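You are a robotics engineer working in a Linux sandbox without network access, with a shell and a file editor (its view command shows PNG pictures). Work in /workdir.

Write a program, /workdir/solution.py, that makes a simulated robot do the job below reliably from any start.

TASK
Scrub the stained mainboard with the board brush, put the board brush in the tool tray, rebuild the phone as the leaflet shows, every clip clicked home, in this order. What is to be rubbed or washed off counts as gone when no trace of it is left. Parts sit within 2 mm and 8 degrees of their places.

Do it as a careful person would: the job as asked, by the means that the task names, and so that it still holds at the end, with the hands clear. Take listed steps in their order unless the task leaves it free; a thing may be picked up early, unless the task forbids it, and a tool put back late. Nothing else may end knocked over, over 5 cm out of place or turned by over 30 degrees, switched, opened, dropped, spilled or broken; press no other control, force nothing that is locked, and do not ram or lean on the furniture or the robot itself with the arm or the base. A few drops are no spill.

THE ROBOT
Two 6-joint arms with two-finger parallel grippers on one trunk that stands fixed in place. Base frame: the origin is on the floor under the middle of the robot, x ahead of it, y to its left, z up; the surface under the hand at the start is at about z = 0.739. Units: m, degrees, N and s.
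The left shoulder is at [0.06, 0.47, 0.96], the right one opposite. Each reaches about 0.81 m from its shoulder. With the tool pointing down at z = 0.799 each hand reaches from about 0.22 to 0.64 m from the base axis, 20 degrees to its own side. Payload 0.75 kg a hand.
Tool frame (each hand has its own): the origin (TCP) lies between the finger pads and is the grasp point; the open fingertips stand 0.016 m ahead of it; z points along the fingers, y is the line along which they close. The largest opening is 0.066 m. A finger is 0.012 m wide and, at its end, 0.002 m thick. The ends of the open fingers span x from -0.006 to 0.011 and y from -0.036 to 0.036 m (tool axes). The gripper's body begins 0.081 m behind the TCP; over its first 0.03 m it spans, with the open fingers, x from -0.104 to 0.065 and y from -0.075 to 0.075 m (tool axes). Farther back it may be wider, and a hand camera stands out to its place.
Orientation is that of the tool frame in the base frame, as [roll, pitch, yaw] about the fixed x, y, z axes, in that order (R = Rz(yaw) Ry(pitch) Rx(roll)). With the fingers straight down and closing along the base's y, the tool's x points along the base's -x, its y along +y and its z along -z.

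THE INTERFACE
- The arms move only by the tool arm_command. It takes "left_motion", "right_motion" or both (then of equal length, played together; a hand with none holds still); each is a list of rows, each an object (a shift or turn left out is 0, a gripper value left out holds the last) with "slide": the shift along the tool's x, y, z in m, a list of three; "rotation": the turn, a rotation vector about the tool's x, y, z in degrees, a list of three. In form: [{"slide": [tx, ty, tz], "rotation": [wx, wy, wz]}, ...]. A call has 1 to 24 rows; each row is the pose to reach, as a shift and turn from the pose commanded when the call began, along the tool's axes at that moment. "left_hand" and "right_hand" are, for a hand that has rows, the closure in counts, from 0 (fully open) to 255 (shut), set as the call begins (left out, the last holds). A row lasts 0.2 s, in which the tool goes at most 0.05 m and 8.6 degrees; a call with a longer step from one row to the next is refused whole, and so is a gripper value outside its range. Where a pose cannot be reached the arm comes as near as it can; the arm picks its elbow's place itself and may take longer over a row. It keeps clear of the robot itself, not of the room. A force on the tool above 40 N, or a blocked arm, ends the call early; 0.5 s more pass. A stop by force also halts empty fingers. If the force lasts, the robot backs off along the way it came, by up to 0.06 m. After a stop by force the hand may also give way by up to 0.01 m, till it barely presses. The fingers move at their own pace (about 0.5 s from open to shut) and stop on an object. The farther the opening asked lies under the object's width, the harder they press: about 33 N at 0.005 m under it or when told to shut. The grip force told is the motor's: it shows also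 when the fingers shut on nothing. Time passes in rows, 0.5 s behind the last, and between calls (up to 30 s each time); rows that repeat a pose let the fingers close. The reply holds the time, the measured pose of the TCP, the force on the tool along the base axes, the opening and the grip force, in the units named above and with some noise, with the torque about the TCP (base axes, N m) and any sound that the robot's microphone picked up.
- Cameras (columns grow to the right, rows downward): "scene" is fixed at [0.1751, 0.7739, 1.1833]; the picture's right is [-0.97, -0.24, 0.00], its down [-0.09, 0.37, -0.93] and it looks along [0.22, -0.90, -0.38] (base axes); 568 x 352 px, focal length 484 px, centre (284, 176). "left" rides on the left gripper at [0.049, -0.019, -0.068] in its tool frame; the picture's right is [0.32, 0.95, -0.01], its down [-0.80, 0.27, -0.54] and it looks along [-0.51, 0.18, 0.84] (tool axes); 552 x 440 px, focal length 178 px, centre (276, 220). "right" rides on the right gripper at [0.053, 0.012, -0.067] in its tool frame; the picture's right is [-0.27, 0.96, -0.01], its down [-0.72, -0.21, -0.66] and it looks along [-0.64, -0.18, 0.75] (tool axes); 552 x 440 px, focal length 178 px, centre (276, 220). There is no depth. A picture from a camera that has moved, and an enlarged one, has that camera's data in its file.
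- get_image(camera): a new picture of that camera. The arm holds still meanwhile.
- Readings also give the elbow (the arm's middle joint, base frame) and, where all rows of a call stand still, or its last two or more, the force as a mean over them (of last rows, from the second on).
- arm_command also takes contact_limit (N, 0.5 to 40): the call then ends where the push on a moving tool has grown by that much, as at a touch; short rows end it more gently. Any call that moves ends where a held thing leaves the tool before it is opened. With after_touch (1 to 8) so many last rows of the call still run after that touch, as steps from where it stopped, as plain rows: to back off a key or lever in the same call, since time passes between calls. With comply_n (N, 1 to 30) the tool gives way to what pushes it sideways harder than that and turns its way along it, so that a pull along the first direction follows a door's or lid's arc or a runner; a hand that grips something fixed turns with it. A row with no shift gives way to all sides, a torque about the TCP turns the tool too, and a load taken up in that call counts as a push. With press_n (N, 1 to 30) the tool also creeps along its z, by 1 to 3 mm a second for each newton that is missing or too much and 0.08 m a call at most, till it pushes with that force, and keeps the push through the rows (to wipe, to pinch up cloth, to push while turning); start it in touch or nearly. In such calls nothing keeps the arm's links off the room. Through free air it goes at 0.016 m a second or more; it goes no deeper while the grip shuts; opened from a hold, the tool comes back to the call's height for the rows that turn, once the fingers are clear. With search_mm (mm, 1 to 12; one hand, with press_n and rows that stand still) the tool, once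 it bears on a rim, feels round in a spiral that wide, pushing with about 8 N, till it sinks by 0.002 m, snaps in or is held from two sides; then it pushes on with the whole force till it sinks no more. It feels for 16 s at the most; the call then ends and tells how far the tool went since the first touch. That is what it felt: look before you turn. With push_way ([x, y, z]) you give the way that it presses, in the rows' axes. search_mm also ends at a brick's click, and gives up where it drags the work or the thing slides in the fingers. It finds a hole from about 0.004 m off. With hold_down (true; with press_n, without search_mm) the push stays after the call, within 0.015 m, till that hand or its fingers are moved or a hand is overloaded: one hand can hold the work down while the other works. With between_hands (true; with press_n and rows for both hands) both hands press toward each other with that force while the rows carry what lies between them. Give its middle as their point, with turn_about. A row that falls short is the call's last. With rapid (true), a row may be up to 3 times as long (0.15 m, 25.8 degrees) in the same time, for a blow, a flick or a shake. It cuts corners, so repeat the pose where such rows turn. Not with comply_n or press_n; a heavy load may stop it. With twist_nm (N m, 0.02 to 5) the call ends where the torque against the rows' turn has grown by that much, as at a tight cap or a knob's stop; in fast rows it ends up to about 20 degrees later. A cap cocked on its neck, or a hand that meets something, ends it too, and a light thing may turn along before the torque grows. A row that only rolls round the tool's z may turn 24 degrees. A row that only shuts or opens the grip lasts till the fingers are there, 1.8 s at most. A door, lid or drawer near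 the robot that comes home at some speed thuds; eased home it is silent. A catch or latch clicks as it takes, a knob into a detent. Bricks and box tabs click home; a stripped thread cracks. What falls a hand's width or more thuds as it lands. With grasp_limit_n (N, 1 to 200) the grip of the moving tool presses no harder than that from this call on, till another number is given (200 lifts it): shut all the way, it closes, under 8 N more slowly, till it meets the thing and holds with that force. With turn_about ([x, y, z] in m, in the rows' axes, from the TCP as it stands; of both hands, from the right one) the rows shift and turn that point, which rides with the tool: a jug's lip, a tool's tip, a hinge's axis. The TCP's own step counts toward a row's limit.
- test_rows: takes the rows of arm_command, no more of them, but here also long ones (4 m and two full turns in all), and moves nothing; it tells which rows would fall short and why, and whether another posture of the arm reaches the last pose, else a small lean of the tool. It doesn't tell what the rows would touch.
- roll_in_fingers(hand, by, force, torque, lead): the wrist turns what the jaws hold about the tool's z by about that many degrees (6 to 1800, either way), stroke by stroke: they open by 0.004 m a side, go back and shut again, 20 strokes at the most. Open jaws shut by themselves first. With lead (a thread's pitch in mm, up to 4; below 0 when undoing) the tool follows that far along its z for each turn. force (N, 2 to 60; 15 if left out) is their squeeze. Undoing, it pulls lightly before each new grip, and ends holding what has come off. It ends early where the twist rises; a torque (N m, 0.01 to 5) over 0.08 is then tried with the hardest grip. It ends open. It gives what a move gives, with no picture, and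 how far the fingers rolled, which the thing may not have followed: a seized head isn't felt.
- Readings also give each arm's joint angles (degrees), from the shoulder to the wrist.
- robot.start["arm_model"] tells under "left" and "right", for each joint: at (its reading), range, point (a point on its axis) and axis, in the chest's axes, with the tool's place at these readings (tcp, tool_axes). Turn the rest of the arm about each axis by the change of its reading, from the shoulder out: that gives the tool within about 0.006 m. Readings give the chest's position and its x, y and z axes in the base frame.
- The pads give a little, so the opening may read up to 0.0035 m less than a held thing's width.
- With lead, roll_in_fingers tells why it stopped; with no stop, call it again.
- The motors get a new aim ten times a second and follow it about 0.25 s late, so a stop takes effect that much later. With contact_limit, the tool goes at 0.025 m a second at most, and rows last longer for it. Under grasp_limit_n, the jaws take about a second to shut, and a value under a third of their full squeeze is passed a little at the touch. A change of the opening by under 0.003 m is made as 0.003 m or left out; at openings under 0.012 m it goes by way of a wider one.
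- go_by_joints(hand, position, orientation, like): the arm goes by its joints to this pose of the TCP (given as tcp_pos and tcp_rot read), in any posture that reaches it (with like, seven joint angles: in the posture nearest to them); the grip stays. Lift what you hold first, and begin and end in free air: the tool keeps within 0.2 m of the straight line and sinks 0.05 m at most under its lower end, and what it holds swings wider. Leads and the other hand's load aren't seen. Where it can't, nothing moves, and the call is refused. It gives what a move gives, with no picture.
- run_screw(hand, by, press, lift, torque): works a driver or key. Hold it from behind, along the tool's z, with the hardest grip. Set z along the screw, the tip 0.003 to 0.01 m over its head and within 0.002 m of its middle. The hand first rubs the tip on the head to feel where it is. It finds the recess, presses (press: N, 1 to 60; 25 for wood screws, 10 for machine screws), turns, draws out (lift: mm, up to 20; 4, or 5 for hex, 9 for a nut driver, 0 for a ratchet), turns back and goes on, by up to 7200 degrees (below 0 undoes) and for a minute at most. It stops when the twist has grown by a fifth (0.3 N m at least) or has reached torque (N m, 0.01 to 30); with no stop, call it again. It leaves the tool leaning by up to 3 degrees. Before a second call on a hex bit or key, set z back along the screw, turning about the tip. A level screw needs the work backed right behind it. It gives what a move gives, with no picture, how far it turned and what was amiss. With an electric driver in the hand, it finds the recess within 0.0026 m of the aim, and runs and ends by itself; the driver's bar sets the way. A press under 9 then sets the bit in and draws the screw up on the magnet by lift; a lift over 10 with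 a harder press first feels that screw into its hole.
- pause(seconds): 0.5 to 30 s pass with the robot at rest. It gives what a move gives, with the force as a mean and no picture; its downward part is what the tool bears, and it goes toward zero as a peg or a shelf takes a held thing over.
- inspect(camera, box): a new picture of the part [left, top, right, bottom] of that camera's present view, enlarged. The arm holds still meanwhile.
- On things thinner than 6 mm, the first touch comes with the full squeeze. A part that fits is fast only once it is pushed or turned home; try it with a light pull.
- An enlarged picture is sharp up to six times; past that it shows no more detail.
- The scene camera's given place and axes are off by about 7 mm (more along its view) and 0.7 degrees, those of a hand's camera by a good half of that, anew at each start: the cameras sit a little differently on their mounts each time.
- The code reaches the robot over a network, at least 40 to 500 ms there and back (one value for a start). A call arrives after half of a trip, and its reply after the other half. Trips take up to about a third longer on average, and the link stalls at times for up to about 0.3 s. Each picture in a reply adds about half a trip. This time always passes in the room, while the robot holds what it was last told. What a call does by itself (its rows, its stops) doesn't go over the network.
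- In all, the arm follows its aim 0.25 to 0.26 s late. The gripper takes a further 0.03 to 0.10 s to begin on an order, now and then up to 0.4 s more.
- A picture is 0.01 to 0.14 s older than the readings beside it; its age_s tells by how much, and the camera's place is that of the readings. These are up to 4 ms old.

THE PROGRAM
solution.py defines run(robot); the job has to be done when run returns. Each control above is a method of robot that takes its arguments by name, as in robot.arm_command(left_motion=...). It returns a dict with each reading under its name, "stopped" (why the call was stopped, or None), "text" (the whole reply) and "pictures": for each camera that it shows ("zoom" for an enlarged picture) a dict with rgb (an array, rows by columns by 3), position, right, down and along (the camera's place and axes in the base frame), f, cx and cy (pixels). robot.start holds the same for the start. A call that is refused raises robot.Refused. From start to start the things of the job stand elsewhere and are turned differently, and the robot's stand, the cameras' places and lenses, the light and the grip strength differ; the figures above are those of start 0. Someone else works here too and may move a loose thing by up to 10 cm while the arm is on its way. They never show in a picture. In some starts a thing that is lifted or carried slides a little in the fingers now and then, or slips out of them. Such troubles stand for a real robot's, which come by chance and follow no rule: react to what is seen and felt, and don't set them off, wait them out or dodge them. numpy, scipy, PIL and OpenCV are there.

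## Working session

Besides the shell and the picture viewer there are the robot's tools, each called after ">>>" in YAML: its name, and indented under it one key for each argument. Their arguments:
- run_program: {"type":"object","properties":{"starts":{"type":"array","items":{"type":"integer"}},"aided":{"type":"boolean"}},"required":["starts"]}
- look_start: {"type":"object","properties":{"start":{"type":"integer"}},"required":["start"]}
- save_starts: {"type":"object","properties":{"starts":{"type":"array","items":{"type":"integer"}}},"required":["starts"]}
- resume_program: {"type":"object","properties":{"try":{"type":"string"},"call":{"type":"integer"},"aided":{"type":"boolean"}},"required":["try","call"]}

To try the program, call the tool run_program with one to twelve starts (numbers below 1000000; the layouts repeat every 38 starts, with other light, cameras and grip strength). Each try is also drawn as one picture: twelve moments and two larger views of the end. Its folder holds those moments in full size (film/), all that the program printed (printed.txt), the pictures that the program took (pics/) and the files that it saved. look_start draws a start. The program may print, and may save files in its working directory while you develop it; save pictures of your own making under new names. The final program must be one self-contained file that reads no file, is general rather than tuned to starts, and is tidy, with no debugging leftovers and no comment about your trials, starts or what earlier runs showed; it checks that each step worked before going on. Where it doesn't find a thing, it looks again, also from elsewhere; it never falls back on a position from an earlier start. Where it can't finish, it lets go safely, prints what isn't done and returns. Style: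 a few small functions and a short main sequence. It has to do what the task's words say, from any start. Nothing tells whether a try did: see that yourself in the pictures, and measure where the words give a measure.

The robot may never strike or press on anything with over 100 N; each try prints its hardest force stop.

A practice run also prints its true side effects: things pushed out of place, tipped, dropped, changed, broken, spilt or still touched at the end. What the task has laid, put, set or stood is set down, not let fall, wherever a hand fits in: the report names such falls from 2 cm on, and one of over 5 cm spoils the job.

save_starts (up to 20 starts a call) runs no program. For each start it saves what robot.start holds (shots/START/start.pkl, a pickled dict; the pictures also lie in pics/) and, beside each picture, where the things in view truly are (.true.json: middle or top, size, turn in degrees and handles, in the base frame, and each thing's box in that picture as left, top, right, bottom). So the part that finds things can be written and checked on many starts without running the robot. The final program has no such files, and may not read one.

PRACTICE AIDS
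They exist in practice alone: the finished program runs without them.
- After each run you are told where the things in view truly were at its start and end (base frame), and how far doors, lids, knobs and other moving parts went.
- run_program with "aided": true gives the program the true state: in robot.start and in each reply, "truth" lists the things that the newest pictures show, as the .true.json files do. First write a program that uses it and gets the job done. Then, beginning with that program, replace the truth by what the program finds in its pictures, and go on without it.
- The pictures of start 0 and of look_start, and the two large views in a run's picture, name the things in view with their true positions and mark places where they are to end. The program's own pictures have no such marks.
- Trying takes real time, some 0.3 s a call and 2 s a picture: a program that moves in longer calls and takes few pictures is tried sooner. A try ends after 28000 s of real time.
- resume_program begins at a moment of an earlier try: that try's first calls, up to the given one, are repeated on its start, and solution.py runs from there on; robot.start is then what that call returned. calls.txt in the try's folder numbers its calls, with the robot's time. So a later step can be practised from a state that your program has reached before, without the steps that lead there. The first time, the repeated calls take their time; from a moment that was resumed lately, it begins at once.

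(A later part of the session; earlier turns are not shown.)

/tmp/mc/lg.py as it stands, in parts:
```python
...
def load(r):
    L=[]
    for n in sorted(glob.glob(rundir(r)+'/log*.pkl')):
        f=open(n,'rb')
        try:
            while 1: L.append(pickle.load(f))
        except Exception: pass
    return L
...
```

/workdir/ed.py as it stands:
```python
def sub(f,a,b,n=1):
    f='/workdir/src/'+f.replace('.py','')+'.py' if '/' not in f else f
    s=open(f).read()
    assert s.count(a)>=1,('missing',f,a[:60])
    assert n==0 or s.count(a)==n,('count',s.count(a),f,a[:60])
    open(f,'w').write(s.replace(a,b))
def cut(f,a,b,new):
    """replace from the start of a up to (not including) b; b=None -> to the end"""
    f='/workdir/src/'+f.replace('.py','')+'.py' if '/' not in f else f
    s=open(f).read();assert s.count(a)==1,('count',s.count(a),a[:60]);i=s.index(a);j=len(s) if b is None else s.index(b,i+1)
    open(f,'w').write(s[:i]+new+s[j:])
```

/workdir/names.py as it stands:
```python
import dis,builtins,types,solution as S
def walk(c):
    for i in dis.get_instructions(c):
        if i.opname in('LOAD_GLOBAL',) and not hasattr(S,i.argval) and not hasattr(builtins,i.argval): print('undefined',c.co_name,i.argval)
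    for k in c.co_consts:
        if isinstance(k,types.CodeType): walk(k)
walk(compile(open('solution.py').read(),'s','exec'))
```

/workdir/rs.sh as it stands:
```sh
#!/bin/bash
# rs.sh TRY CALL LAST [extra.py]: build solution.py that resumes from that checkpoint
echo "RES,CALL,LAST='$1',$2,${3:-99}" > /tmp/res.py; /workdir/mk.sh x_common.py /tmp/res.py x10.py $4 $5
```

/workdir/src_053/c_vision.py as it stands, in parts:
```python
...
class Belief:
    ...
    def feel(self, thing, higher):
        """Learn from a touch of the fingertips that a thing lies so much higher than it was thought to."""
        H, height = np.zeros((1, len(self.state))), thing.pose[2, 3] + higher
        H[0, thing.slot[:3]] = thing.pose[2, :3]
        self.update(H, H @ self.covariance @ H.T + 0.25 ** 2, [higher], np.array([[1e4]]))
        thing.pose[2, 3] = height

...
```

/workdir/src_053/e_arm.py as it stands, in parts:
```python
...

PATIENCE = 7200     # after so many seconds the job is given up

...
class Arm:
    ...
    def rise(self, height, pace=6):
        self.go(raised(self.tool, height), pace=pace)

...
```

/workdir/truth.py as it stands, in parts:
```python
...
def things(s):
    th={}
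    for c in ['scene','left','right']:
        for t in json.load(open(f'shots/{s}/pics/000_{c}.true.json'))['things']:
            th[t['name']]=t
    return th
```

```bash
cd /workdir && sed -n 1901,2330p solution.py
```

```text
    def view_fingers(self, arm):
        """Learn where the camera sits from its view of the fingers."""
        good = 0
        for x, share in ((330, 0.32), (380, 0.6), (350, 0.1)):
            travel(arm, overlook(arm, np.r_[x, share * SHOULDER[arm.side][1], self.belief.table], 90))
            for opening in (33.13, 66, 8.02):
                arm.grip(opening)
                arm.fingers.shape = Fingers(opening - 0.1)
                for side in (-1, 1) if opening > 30 else (0,):
                    arm.snap(apply(arm.tool, TIP + [0, side * opening / 2, -5]), 45)
                good += arm.see(arm.fingers, 0.65) > 0
            if good > 1:
                return
        raise Trouble(f"the {arm.side} camera does not make out the fingers")

    def calibrate(self, arm):
        """Learn the errors of an arm's joints from views of the phone."""
        self.view_fingers(arm)
        good = 0
        for distance, turn, lean in 2 * [(120, 0, 10), (85, 70, 0), (65, -60, 15), (55, 0, 35), (60, 0, -10)]:
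            travel(arm, overlook(arm, self.phone.pose[:3, 3], distance if good else 120, turn, lean), opening=66)
            for x in (-45, 45):
                arm.snap(apply(self.phone.pose, x * X), 120)
            good += arm.see(self.phone, 0.55, within=40) > 0
            if good == 5:
                return
        raise Trouble(f"the {arm.side} camera does not make out the phone frame")

    def survey(self, turn=0):
        """Scans of the whole bench."""
        scans = []
        for arm in sorted(self.arms, key=lambda a: a is not self.arm):
            inner, outer = self.phone.pose[1, 3] + ([130, 380] if arm.side == "left" else [-110, -290])
            for aim in ((290, inner), (460, inner), (630, inner), (610, outer), (440, outer), (270, outer)):
                scans.append(Scan(self.use(arm), aim, turn=turn))
        return scans

    def get_bearings(self):
        for arm in self.arms:
            self.belief.loosen(arm.slot, self.belief.ARM_DOUBT)
        self.find_phone(self.use(self.arms[1]))
        for arm in self.arms[::-1]:
            self.calibrate(self.use(arm))
            arm.work_y = self.phone.pose[1, 3]
        self.scans = self.survey()
        self.stops(self.brush)

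    # finding things

    def surface(self, points):
        """How high over the table the jig, or what is in the phone, comes up under these points."""
        points, shape = apply(inv(self.phone.pose), points), self.phone.shape
        return (JIG + shape.tops[shape.label(points)].clip(0)) * (abs(points[..., :2]) < [97, 55]).all(-1)

    def unlikely(self, hull, doubt):
        """What speaks against a thing at these points: that it would stick in what is under it, or float over that."""
        surface = self.surface(hull)
        gap = np.percentile(hull[:, 2] - self.belief.table - surface, 10)
        return 0.06 * max(0, -gap - doubt, gap - doubt - (2 if surface.all() else JIG))

    def landing(self, eye, point):
        """Where a small thing that an eye sees in line with a point lies: on the jig, or else down by the trays."""
        high, low = (eye + (point - eye) * (self.belief.table + height - eye[2]) / (point - eye)[2]
                     for height in (JIG + 7, TRAY + 2))
        return high if self.surface(high) else low

    def leads(self, item):
        """Where to look for an item: lists of points, the score that it takes there, and how far off they may be."""
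        passed = []
        if item.pose is None:
            passed += candidates(self.scans, item, self.emptied)[:5]
            yield passed, 1.1, ROUGHLY
        else:
            last = np.r_[item.middle[:2], max(item.middle[2], self.belief.table + self.surface(item.middle) + 2)]
            yield [last], 1.1, 20
            if self.watch and self.watch.item is item:
                self.use(self.watch.arm)
                item.traces += [self.landing(self.arm.eye[:3, 3], point) for point in self.watch.changes()]
                self.watch = None
            yield item.traces, 0.8, 5 + item.shape.radius / 3
            for turn in (0, 70):
                yield candidates([Scan(self.arm_for(last), last, 240, turn)], item, [])[:3], 1.1, ROUGHLY
            yield [last], 0.75, 20
        item.loose = True
        for turn in (25, -25):
            scans = self.survey(turn)
            best = candidates(scans, item, [])[:2]
            points = best + candidates(scans, item, passed + best)[:6]
            passed = passed + points
            yield points, 1.05, ROUGHLY

    def sights(self, item, point, height, turn=0):
        """Two sights of a point, from either side."""
        arm, sights = self.arm_for(point), []
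        for side in (-17, 17):
            travel(arm, viewpoint(arm, overlook(arm, point, height, turn), point, side), opening=66)
            arm.snap(point, 2 * item.shape.radius + 65)
            if item.small and self.surface(point) and height < 100:
                look(arm, self.phone, within=4)
            sights.append(arm.sight())
        return sights

    def make_out(self, item, sights, point, within):
        """The best fit of an item near a point, on whichever side it may lie."""
        doubt, findings = norm(sights[0][1][:3, 3] - point) / 45, []
        for roll in item.sides if item.loose else [0]:
            item.shape = item.sides[roll]
            findings.append(Finding(*recognise(item, sights, point, within, lambda hull: self.unlikely(hull, doubt)), roll, sights))
        return max(findings, key=first)

    def inspect(self, item, point, within):
        """Look closely for an item near a point: first from high up if that is a rough one, and all round if in doubt."""
        height = 45 + item.shape.radius
        if within == ROUGHLY:
            found = self.make_out(item, self.sights(item, point, 280), point, within)
            if found.score < (0.8 if item.shape.radius < SHORT else 0.55):
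                return found._replace(score=0)
            point = apply(found.pose, item.shape.face * Z)
        found = self.make_out(item, self.sights(item, point, height), point, within)
        if item.shape.radius < SHORT and 0.6 < found.score < 1.3 + 0.15 * (tilt(found.pose) > 20):
            found = self.make_out(item, found.sights + self.sights(item, point, height, 100), point, within)
            doubtful = item.small and within > 12 and found.score > (0.7 if tilt(found.pose) < 20 else 0.85)
            rivals = [part for part in self.parts if doubtful and part.small and part is not item]
            if any(self.make_out(rival, found.sights, found.pose[:3, 3], 3).score > found.score for rival in rivals):
                return found._replace(score=0)
        return found._replace(score=found.score - self.suspicion(item, found.pose))

    def suspicion(self, item, T):
        """What speaks against an item at a pose: fruitless grasps there, or other parts that it may be mistaken for."""
        letdowns = sum(norm(T[:2, 3] - place) < 5 for place in item.sightings)
        twin = any(norm((T - part.pose)[:3, 3]) < 4 for part in self.parts if part is not item and part.small and part.laid)
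        decoy = tilt(T) > 150 and T[2, 3] - item.shape.face > self.belief.table + POST - 4     # an underside is plain
        return 0.1 * min(letdowns, 2) + 0.5 * (twin and item.small) + 0.35 * decoy

    def search(self, item):
        """The first convincing finding of an item, or else the best of all."""
        findings = []
        for points, least, within in self.leads(item):
            best = Finding(0, None, 0, [])
            for point in points:
                if best.score < least + 0.2 and within_reach(point):
                    best = max(best, self.inspect(item, point, within), key=first)
            if best.score > least:
                return best
            findings.append(best._replace(score=best.score + 0.2 * (points is item.traces)))
        return max(findings, key=first)

    def locate(self, item):
        """Find an item and measure how it lies."""
        score, T, item.roll, sights = self.search(item)
        if score < 0.7:
            raise Hopeless(f"the {item.name} is nowhere to be seen")
        item.shape = item.sides[item.roll]
        slope = min(np.ptp(apply(T, item.shape.corners())[:, 2]) - 1, T[2, 3] - self.belief.table)
        flat = tilt(T) < 20 and slope < item.shape.radius / 20
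        self.belief.put(item, level(T) if flat else T, [2.5, 2.5, 2.5, *[0.35 if flat else 3] * 2, 2])
        item.clutter = Clutter(item, sights)
        self.emptied.append(item.middle)

    def find_tool_tray(self):
        """The pose of the floor of the long green tray, and its length and width."""
        for shift in ((-170, -170), (-170, -270), (-170, -50), (-70, -170), (-170, 150), (0, -300)):
            aim = np.maximum(self.phone.pose[:3, 3] + [*shift, 0], [280, -np.inf, 0])
            scan = Scan(self.arm_for(aim), aim, 330, heading(aim - SHOULDER[self.arm.side]))
            red, green, blue = cv2.split(np.log(scan.survey(1).image))
            for least in (0.04, 0.09, 0.14, 0.2):
                mask = cv2.morphologyEx(np.uint8(green > np.maximum(red, blue) + least), cv2.MORPH_OPEN, np.ones((3, 3)))
                for contour in cv2.findContours(mask, cv2.RETR_EXTERNAL, cv2.CHAIN_APPROX_SIMPLE)[0]:
                    centre, size, yaw = cv2.minAreaRect(contour)
                    if 195 < max(size) < 280 and 50 < min(size) < 85 and cv2.contourArea(contour) > 0.9 * np.prod(size):
                        centre = apply(scan.plane, [*np.subtract(centre, len(mask) / 2), TRAY - POST])
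                        return pose(centre, (yaw + 90 * (size[1] > size[0])) * Z), np.array([max(size), min(size)])
        raise Hopeless("the tool tray is nowhere to be seen")

    def stops(self, item):
        """Level poses of an item on bare table, which is told by the colour around the jig."""
        if not self.arm.load:
            aim = self.phone.pose[:3, 3] * [0.75, 0.4, 0]
            scan = Scan(self.arm, aim, 330, heading(aim - SHOULDER[self.arm.side]))
            survey = scan.survey(3)
            hue = np.log(cv2.GaussianBlur(survey.image, (0, 0), 0.7)) @ [[1, 0, 0], [-1, 1, 0.25], [0, -1, 0]]
            self.grid = np.diag([1 / 3, 1 / 3, 1, 1]) @ pose(np.full(3, 1.5 * len(hue))) @ inv(scan.plane)
            rim = self.cells(apply(self.phone.pose, np.c_[disc(2) * [135, 95], np.zeros(32)]), hue)
            bare = norm(hue - np.median(hue[rim][survey.shown[rim]], 0), axis=2) < 0.13
            bare = np.uint8(bare & survey.shown & ((features(survey.image)[..., 2:] ** 2).sum(2) < 0.3))
            if item.pose is not None and apply(item.pose, item.shape.corners())[:, 2].max() < self.belief.table + 3:
                own = apply(item.pose, item.shape.corners() + 11 * np.sign(item.shape.corners()))
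                cv2.fillPoly(bare, [np.int32(apply(self.grid, own)[:, :2])], 1)
            self.room = 3 * np.subtract(*(cv2.distanceTransform(mask, cv2.DIST_L2, 3) for mask in (bare, 1 - bare)))
        random, corners = np.random.default_rng(len(self.emptied)), item.shape.corners()
        spots = random.uniform([230, -260, self.belief.table], [self.phone.pose[0, 3] + 30, 260, self.belief.table], (4000, 3))
        spots = spots[np.argsort(-self.room[self.cells(spots, self.room)].clip(0, 30), kind="stable")[:400]]
        places = np.array([pose(spot, yaw * Z) for spot in spots for yaw in np.arange(random.uniform(0, 15), 360 / item.fold, 15)])
        outline = np.concatenate([np.linspace(corners, np.roll(corners, k, 0), 10) for k in (1, 2)]).reshape(-1, 3)
        room = self.room[self.cells(spread(places, outline), self.room)].min(1)
        return random.permutation(places[room >= min(14, np.sort(room)[-60 - 60 * item.stops_made:][0])])[:240]

    def cells(self, points, image):
        cells = apply(self.grid, points).astype(int).clip(0, len(image) - 1)
        return cells[..., 1], cells[..., 0]


# ----------------------------------------------------------------- the job

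TRIES = 20
MISHAPS = Trouble, ValueError, IndexError, cv2.error     # the last three come of pictures that show too little


def take(bench, item, goals):
    """Get an item that has been located into a hand that can bring it to one of the goals. Gives that carry."""
    for _ in range(10):
        item.sightings.append(item.pose[:2, 3])
        item.on_jig = bool(bench.surface(item.middle))
        carry, direct = plan_leg(bench, item, goals)
        if carry.arm is None:
            raise Trouble(f"no arm can carry the {item.name} to its place")
        bench.use(carry.arm)
        bench.watch = Watch(item, carry)
        if pick(item, carry, bench.phone) and direct:
            check_load(carry.arm)
            return carry
        if direct:
            raise Trouble(f"the {item.name} sits askew in the fingers")
        set_down(carry.arm, carry.end, bench.belief.table)
        bench.locate(item)
    raise Trouble(f"the {item.name} does not come to lie the right way")


def recover(bench):
    """After a step that failed: get the working hand empty and into free air."""
    arm = bench.arm
    if arm is None:
        return
    item = arm.load
    if item and arm.opening > 2 and "left the tool" not in str(arm.reply["stopped"]):
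        item.laid = False
        arm.rise(8)
        arm.swing(in_reach(arm, aloft(arm, arm.tool), 30))
        ends = bench.stops(item) @ inv(level(item.place)) @ arm.tool
        cost = effort(bench, ends)[bench.arms.index(arm)]
        for k in np.argsort(cost)[:np.isfinite(cost).sum()]:
            if route(arm, arm.tool, aloft(arm, ends[k])):
                return set_down(arm, ends[k], bench.belief.table)
    if item:
        arm.load = None
        bench.belief.put(item, raised(item.place, bench.belief.table + TRAY - item.foot), np.full(6, 10))
    arm.grip(min(66, arm.opening + 6))
    arm.rise(max(10, bench.belief.table + 60 - arm.tip[2]), pace=8)
    arm.swing(in_reach(arm, raised(arm.tool, 10), 30))


def persist(bench, step, *arguments):
    """Try a step till it works."""
    for attempt in range(TRIES):
        try:
            if attempt:
                recover(bench)
            return step(bench, *arguments)
        except MISHAPS as trouble:
            if attempt == TRIES - 1:
                raise
            print(f"Trying again, as {trouble}.")


def take_brush(bench, brush, spot):
    """Get the brush into a hand that can bring its bristles to the pose spot. One that lies on its back is tipped over."""
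    bench.locate(brush)
    roll = brush.roll
    brush.grips, brush.waist = [SCRUBBING_GRIPS[roll]], 8 if roll else 11
    if roll in BRISTLES:
        carry = take(bench, brush, [spot @ inv(BRISTLES[roll])])
        if brush.roll == roll:
            return carry
    else:
        carry = take(bench, brush, raised(bench.stops(brush), 10) @ spin(48 * X))
        set_down(carry.arm, carry.end, bench.belief.table)
    raise Trouble(f"the {brush.name} has rolled over")


def stains(arm, board, T):
    """Look at the board past the brush from two sides. Gives, for each view, its points that are browner than it."""
    points, grid = [], np.dstack(np.meshgrid(*2 * [np.arange(-33, 33, 0.5)]))
    labels = np.array([board.shape.label(grid + shift) for shift in disc(2)[::4]])
    for side in (-30, 30):
        arm.belief.loosen(board.slot, [1.5, 1.5, .5, .1, .1, 1])
        travel(arm, viewpoint(arm, T, apply(board.pose, BOARD_MIDDLE), side))
        if not look(arm, board, within=8, hiding=[arm.load]):
            continue
        image, shown = top_view(arm.view, board.seen @ pose(2.5 * Z), 33, 0.5)
        bare, metal = (shown & np.isin(labels, kinds).all(0) for kinds in ([1], [2, 3]))
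        if bare.sum() > 3000 and metal.any():
            redness = image[bare, 0] / image[bare, 2]
            teal = np.median(image[bare][redness < np.percentile(redness, 33)], 0)
            brown = bare * (image @ unit(np.cross(teal, np.median(image[metal], 0)))) / norm(teal)
            points.append(grid[percentile_filter(brown, 35, 7) > 0.02])
    if not points:
        raise Trouble(f"the {board.name} is not where it was")
    return points


def scrub(bench, board):
    """Brush the board till no stain shows and then once more, and lay the brush back."""
    if board.clean:
        return
    bench.locate(board)
    if bench.post_yaw is None:
        bench.post_yaw = heading(board.pose[:, 0])
    middle = apply(board.pose, BOARD_MIDDLE)
    yaw = heading(min((middle - shoulder for shoulder in SHOULDER.values()), key=norm))
    carry = take_brush(bench, bench.brush, pose(middle, yaw * Z))
    for _ in range(6):
        views = stains(carry.arm, board, carry.end)
        left = np.concatenate(views)
        board.clean = board.rubbed and len(views) == 2 and not len(left)
        spot = np.r_[np.mean([*left, BOARD_MIDDLE[:2]], 0), BOARD_MIDDLE[2]]
        rub(carry.arm, pose(apply(board.pose, spot), yaw * Z))
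        board.rubbed = True
        if not len(left):
            set_down(carry.arm, carry.start, bench.belief.table)
            return
    raise Trouble(f"the stain does not come off the {board.name}")


def stow(bench, brush):
    """Put the brush in the tool tray."""
    brush.grips, brush.waist = HANDLE_GRIPS, 8
    tray, _ = bench.find_tool_tray()
    bench.locate(brush)
    carry = take(bench, brush, [tray @ pose(y * Y, yaw * Z) for y in (-5, 0, 5) for yaw in (0, 180)])
    set_down(carry.arm, carry.end, tray[2, 3])
    tray, size = bench.find_tool_tray()
    bench.locate(brush)
    corners = apply(inv(tray) @ brush.pose, brush.shape.corners())
    if (abs(corners[:, :2]) > size / 2).any() or corners[:, 2].mean() > 10:
        raise Trouble(f"the {brush.name} does not lie in the tool tray")


def lay_finger_on(bench, part):
    """Touch a part in the phone. Gives how much higher it feels than it will be when it is home."""
    arm, T, opening = plan_touch(bench, part)
    aim = tied(T, bench.phone)
    examine(bench.use(arm), bench.phone, T, [part], spare=2)
    return touch(arm, aim(), opening)


def settle(bench, part):
    """Slide a part that lies about its seat into it and press it, till it looks right and has clicked or lies low."""
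    radius, pressed, slips = part.shape.radius, False, 0
    for attempt in range(9):
        clicked = part.clip and bench.clicks > part.clicks_before
        if clicked and not part.thin:
            return
        error = misfit(bench.arm, bench.phone, part)
        if error is None or slips == 2:
            part.laid = clicked
            raise Trouble(f"the {part.name} is not at its seat")
        askew = part.askew(error)
        if clicked and askew < 1.5 + 0.1 * attempt:
            return
        if askew > 3 + radius / 8:
            break
        height = lay_finger_on(bench, part)
        arm, home = bench.arm, not part.clip and max(askew, height / (0.45 + radius / 100)) < 1 + attempt / 12
        if height < -1.5:
            home, slips = False, slips + 1
        elif not home and (askew > 1 or pressed and (norm(error[:2]) > 0.5 or not part.clip)):
            way = part.pose[:3, :2] @ (np.radians([error[4], -error[3]]) * radius / 2 - error[:2])
            arm.drag(unit(way * [1, 1, 0]) * (norm(error[:2]) + (0 if part.thin and part.clip else 0.7)), -error[5])
            pressed = False
        elif not home:
            press(arm, 30 if part.clip else 20 if part.small else 10)
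            pressed = True
        arm.rise(12, pace=5)
        if home:
            return
    part.stuck = not (part.clip and bench.clicks > part.clicks_before)
    raise Trouble(f"the {part.name} does not go home")


def install(bench, part):
    """Put a part in the phone. One that lies about its seat already is only taken out if it is stuck there."""
    phone = bench.phone
    bench.turn_to(part)
    if part.clicks_before is None:
        part.clicks_before = bench.clicks
    if not part.laid:
        bench.locate(part)
    if part.stuck or not part.laid:
        part.stuck = False
        carry = take(bench, part, [phone.pose @ T for T in part.ways_in])
        lay_in(carry.arm, phone, part.ways_in[carry.goal])
    settle(bench, part)
    part.loose = False
    bench.fitted[part.name] = moved(part.shape.prisms, part.nearest_seat(inv(phone.pose) @ part.pose))


def check_seat(bench, part):
    """Put back a part that no clip holds, if it has been shaken out of its seat."""
    bench.turn_to(part)
    for _ in range(2 * (part.name in bench.fitted)):
        error = misfit(bench.arm, bench.phone, part)
        if error is None or part.askew(error) < 1.5:
            return
    bench.fitted.pop(part.name, None)
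    install(bench, part)


def steps(bench):
    """The job, as what each step is called, its function and what that is about."""
    board = next(part for part in bench.parts if "mainboard" in part.name)
    fitting = [(f"fitting the {part.name}", install, part) for part in bench.parts]
    checks = [(f"checking the {part.name}", check_seat, part) for part in bench.parts if part.small and not part.clip]
    cover = [part.broad for part in bench.parts].index(True)
    return [("looking over the bench", Bench.get_bearings), (f"scrubbing the {board.name}", scrub, board),
            (f"putting away the {bench.brush.name}", stow, bench.brush), *fitting[:cover], *checks, *fitting[cover:]]


def run(robot):
    bench = Bench(robot)
    to_do = steps(bench)
    try:
        while to_do:
            persist(bench, *to_do[0][1:])
            to_do.pop(0)
        print("The job is done.")
    except (Hopeless, *MISHAPS) as mishap:
        print(f"Giving up, as {mishap}. Not done: {', '.join(step[0] for step in to_do)}.")
    with suppress(*MISHAPS):
        persist(bench, recover)
        bench.use(None)
```

```bash
cd /workdir; grep -n -A9 "^def feel_middle" src/g_hand.py; cat sm.sh; ls -d */ | head -40; head -12 src/a_math.py
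```

```text
101:def feel_middle(arm, part, T):
102-    """Touch the middle of a broad part with the hand turned as in T, and so learn how high it lies."""
103-    button = apply(part.pose, part.button)
104-    T = pose(button - apply(T, TIP)) @ T
105-    higher = touch(arm, raised(T, button[2] - lowest(T)), 20)
106-    DEBUG.say("FEEL", part.name, "%.2f" % higher, "lean %.0f" % hand_angles(arm.tool)[1], arm.side, arm.force)
107-    arm.belief.feel(part, higher)
108-    arm.rise(12, pace=5)
109-
110-
#!/bin/bash
# sm.sh RUNprefix [pattern]: short summary
for d in /workdir/runs/$1*; do echo "== ${d##*/}"; grep -h "${2:-CHECKP\|TROUBLE\|MISFIT\|OFFSET\|height\|Error\|Lost\|pop}" $d/log.txt | sed 's/  */ /g; s/CHECKPOINT/CK/; s/\[ /[/g; s/ \]/]/g; s/\. / /g; s/ camera//; s/stained //' | cut -c1-${W:-130}; done
pics/
runs/
shots/
src/
src_053/
src_ctx10/
src_ctx11/
src_ctx12/
src_ctx13/
src_ctx14/
src_ctx15/
src_ctx16/
src_ctx17/
src_ctx18/
src_ctx19/
src_ctx20/
src_ctx21/
src_ctx22/
src_ctx4/
src_ctx7/
src_ctx8/
src_ctx9/
start0/
v/
from collections import namedtuple
from contextlib import suppress
from itertools import product
from operator import itemgetter

import cv2
import numpy as np
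from numpy.linalg import inv, norm
from scipy import fft
from scipy.ndimage import gaussian_filter1d, percentile_filter
from scipy.spatial.transform import Rotation
```

```bash
cd /workdir && for d in runs/04[6-9]* runs/05*; do v=$(grep -h "FEEL back cover" $d/log.txt 2>/dev/null | awk '{print $6}' | tr '\n' ' '); [ -n "$v" ] && echo "${d##*/} $v"; done; ls shots | wc -l; ls shots | head -50 | tr '\n' ' '; python3 - <<'E'
import json,glob
f=sorted(glob.glob('/workdir/shots/*/pics/*scene*.true.json'))[0]
d=json.load(open(f))
d=d if isinstance(d,list) else d.get('things',d)
for t in d:
    if 'leaf' in json.dumps(t): print(t)
E
df -h /workdir | tail -1
```

```text
046_start267 -0.77 
046_start269 -1.28 7.16 -1.73 -0.78 
046_start276 -1.44 
046_start278 -1.14 
046_start279 -0.81 
046_start281 -1.62 -1.12 
046_start283 -2.08 -0.40 
046_start295 -2.05 -0.28 -0.60 -1.09 0.19 -2.51 -0.70 
047_start304 -0.87 
047_start308 -7.65 -6.07 -10.19 -9.53 -9.23 -9.52 -9.71 -10.48 -2.55 -4.28 -3.67 -1.31 -4.48 3.77 -3.41 1.06 -0.66 -0.43 
047_start314 -0.70 
047_start316 -1.40 
047_start324 -1.32 -1.03 
047_start325 -1.16 -1.41 
047_start330 -0.69 
047_start333 -1.34 -0.34 
047_start337 -1.01 -0.67 
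048_start381 -0.70 
048_start383 6.27 -1.21 0.01 
048_start384 -1.01 -0.16 -0.38 -1.16 
048_start385 -1.30 -1.34 -0.33 -0.96 
048_start387 -1.03 
048_start392 -2.40 
048_start395 -0.69 
048_start402 -1.08 
048_start410 -1.25 -1.26 
048_start413 -0.97 -0.82 -0.97 
048_start416 -0.81 -1.14 
049_start420 -1.35 
049_start424 -0.98 -0.89 
049_start426 -0.78 -0.74 
049_start429 -1.15 
049_start432 -1.79 -1.39 0.67 
049_start434 -1.17 -0.30 
049_start436 -1.06 -1.15 -1.04 -2.58 -0.86 
049_start437 -1.13 
049_start441 -0.72 -1.37 -0.96 
049_start442 -1.46 
049_start443 -1.96 -0.57 
051_start468 -1.77 
051_start471 -0.87 
051_start478 -1.30 
051_start480 -1.56 
051_start486 -1.28 -0.65 
051_start487 -0.95 -1.29 5.94 -0.98 -0.02 -0.32 
051_start488 -0.61 -1.54 
051_start491 -0.73 
053_start533 -0.53 
053_start536 -1.01 -0.20 0.21 -0.30 -0.07 
053_start539 -1.25 
053_start542 -1.45 -1.05 
053_start545 -1.10 -2.94 
053_start548 -1.66 -1.67 -1.33 0.26 0.02 4.84 -0.27 
053_start551 -0.91 
053_start554 -1.36 
053_start557 -1.53 -1.50 -1.67 -1.34 -1.44 -1.46 -2.83 
053_start560 6.13 11.32 -0.94 -0.26 -0.40 
053_start563 -0.27 -0.51 
053_start566 -0.96 
46
0 1 10 11 12 13 14 15 16 17 18 19 2 20 2000 2038 2076 21 2114 2152 2190 22 2228 2266 23 24 25 26 27 28 29 3 30 31 32 33 34 35 36 37 4 5 6 7 8 9 /dev/vda        252G   49G   33G  60% /
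```

```bash
cd /workdir && cat > e58.py <<'E'
from ed import *
sub('g_hand', '''    arm.belief.feel(part, higher)
    arm.rise(12, pace=5)
''', '''    if abs(higher) < 3:
        arm.belief.feel(part, higher)
    arm.rise(12, pace=5)
''')
sub('e_arm', 'PATIENCE = 7200 ', 'PATIENCE = 9000 ')
sub('a_math', 'from collections import namedtuple\n', '''"""Scrub a phone's mainboard with a brush, put the brush in its tray, and rebuild the phone.

The hand cameras match edge models of the things. A Kalman filter keeps their poses together with the errors of the
soft arms. Each step is checked by sight, by touch or by the click of a clip, and is tried again till it has worked.
The main sequence is at the end of this file.
"""
from collections import namedtuple
''')
E
python3 e58.py; ls runs | grep "^030" | head -3; ls runs/030_start4/pics 2>/dev/null | tail -30 | tr '\n' ' '; ls shots/0 shots/0/pics; python3 - <<'E'
import json,glob
for f in sorted(glob.glob('/workdir/shots/0/pics/*.true.json')):
    d=json.load(open(f))
    print(f, json.dumps(d)[:300])
    s=json.dumps(d); import re
    print(re.findall(r'"name": "([^"]*)"',s))
E
```

```text
030_start12
030_start18
030_start19
shots/0:
pics
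start.pkl

shots/0/pics:
000_left.json
000_left.png
000_left.true.json
000_right.json
000_right.png
000_right.true.json
000_scene.json
000_scene.png
000_scene.true.json
/workdir/shots/0/pics/000_left.true.json {"time_s": 0.0, "things": [{"name": "board brush", "centre": [0.334, 0.058, 0.747], "size": [0.179, 0.015, 0.016], "yaw": -104.0, "tilt": 0, "foot_top_z": [0.739, 0.755], "box": [112, 42, 229, 123]}, {"name": "stained mainboard", "centre": [0.502, 0.229, 0.754], "size": [0.059, 0.064, 0.003], "yaw":
['board brush', 'stained mainboard', 'tool tray', 'earpiece', 'charging board', 'flat battery', 'main camera', 'wide camera', 'loudspeaker', 'link ribbon', 'board shield', 'fingerprint sensor', 'back cover', 'camera bezel', 'phone frame', 'phone jig']
/workdir/shots/0/pics/000_right.true.json {"time_s": 0.0, "things": [{"name": "board brush", "centre": [0.334, 0.058, 0.747], "size": [0.179, 0.015, 0.016], "yaw": -104.0, "tilt": 0, "foot_top_z": [0.739, 0.755], "box": [326, 58, 451, 72]}, {"name": "stained mainboard", "centre": [0.502, 0.229, 0.754], "size": [0.059, 0.064, 0.003], "yaw": 
['board brush', 'stained mainboard', 'tool tray', 'earpiece', 'charging board', 'flat battery', 'main camera', 'wide camera', 'loudspeaker', 'link ribbon', 'board shield', 'fingerprint sensor', 'back cover', 'camera bezel', 'phone frame', 'phone jig']
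/workdir/shots/0/pics/000_scene.true.json {"time_s": 0.0, "things": [{"name": "board brush", "centre": [0.334, 0.058, 0.747], "size": [0.179, 0.015, 0.016], "yaw": -104.0, "tilt": 0, "foot_top_z": [0.739, 0.755], "box": [270, 233, 321, 288]}, {"name": "stained mainboard", "centre": [0.502, 0.229, 0.754], "size": [0.059, 0.064, 0.003], "yaw"
['board brush', 'stained mainboard', 'tool tray', 'earpiece', 'charging board', 'flat battery', 'main camera', 'wide camera', 'loudspeaker', 'link ribbon', 'board shield', 'fingerprint sensor', 'back cover', 'camera bezel', 'phone frame', 'phone jig']
```

View /workdir/shots/0/pics/000_scene.png

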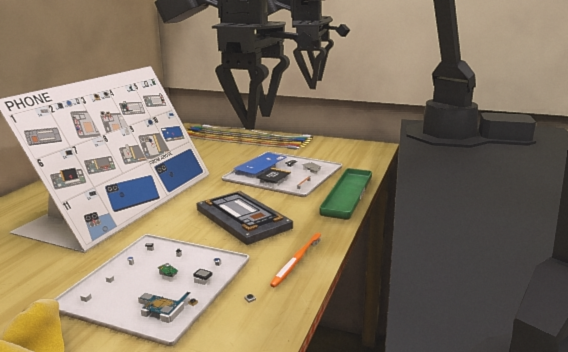

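```bash
cd /workdir && cat > t130.py <<'E'
import cv2, numpy as np, glob
up=lambda f: cv2.resize(cv2.imread(f),None,fx=3,fy=3,interpolation=cv2.INTER_CUBIC)
ref=up('shots/0/pics/000_scene.png')
quad=np.float32([[-12,97],[152,66],[208,173],[84,250]])*3
W,H=390,270
M=cv2.getPerspectiveTransform(quad,np.float32([[0,0],[W,0],[W,H],[0,H]]))
mask=np.zeros(ref.shape[:2],np.uint8);cv2.fillPoly(mask,[np.int32(quad)],255)
s=cv2.SIFT_create();k0,d0=s.detectAndCompute(ref,mask)
out=[]
for n in [0,1,2,3,5,8,11,13,17,22,27,31,35,2000,2038,2076,2114,2152,2190,2228]:
    im=up('shots/%d/pics/000_scene.png'%n)[:,:1000]
    k,d=s.detectAndCompute(im,None)
    m=[a for a,b in cv2.BFMatcher().knnMatch(d0,d,2) if a.distance<.8*b.distance]
    Hh,inl=cv2.findHomography(np.float32([k[a.trainIdx].pt for a in m]),np.float32([k0[a.queryIdx].pt for a in m]),cv2.RANSAC,4)
    o=cv2.warpPerspective(im,M@Hh,(W,H))[:200];cv2.putText(o,'%d (%d)'%(n,inl.sum()),(200,18),0,.6,(0,0,255),2);out.append(o)
cv2.imwrite('v/a.png',np.vstack([np.hstack(out[i:i+4]) for i in range(0,20,4)]))
E
timeout 100 python3 -u t130.py & ./rs.sh x 0; timeout 60 python3 names.py; timeout 200 python3 -u smoke.py 049_start442; wait; python3 tidy.py; timeout 60 python3 names.py; python3 -c "import solution; print(solution.PATIENCE)"
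```

```text
scrubbing the stained mainboard the board brush gives way in the fingers 1s
fitting the selfie camera the selfie camera is not at its seat 2s
fitting the coin motor the coin motor is not at its seat 4s
fitting the earpiece the earpiece is not at its seat 1s
fitting the wide camera the wide camera is not at its seat 2s
fitting the main camera the main camera is not at its seat 4s
fitting the stained mainboard the stained mainboard is not at its seat 3s
fitting the loudspeaker the loudspeaker is not at its seat 4s
fitting the charging board the charging board is not at its seat 3s
fitting the flat battery the flat battery is not at its seat 2s
fitting the link ribbon the link ribbon is not at its seat 1s
fitting the board shield the board shield is not at its seat 1s
fitting the fingerprint sensor the fingerprint sensor is not at its seat 1s
checking the coin motor the coin motor is not at its seat 3s
checking the earpiece the earpiece is not at its seat 1s
fitting the back cover the back cover is not at its seat 2s
fitting the camera bezel the camera bezel is not at its seat 1s
unused run 2325
2337 lines, longest 132
9000
```

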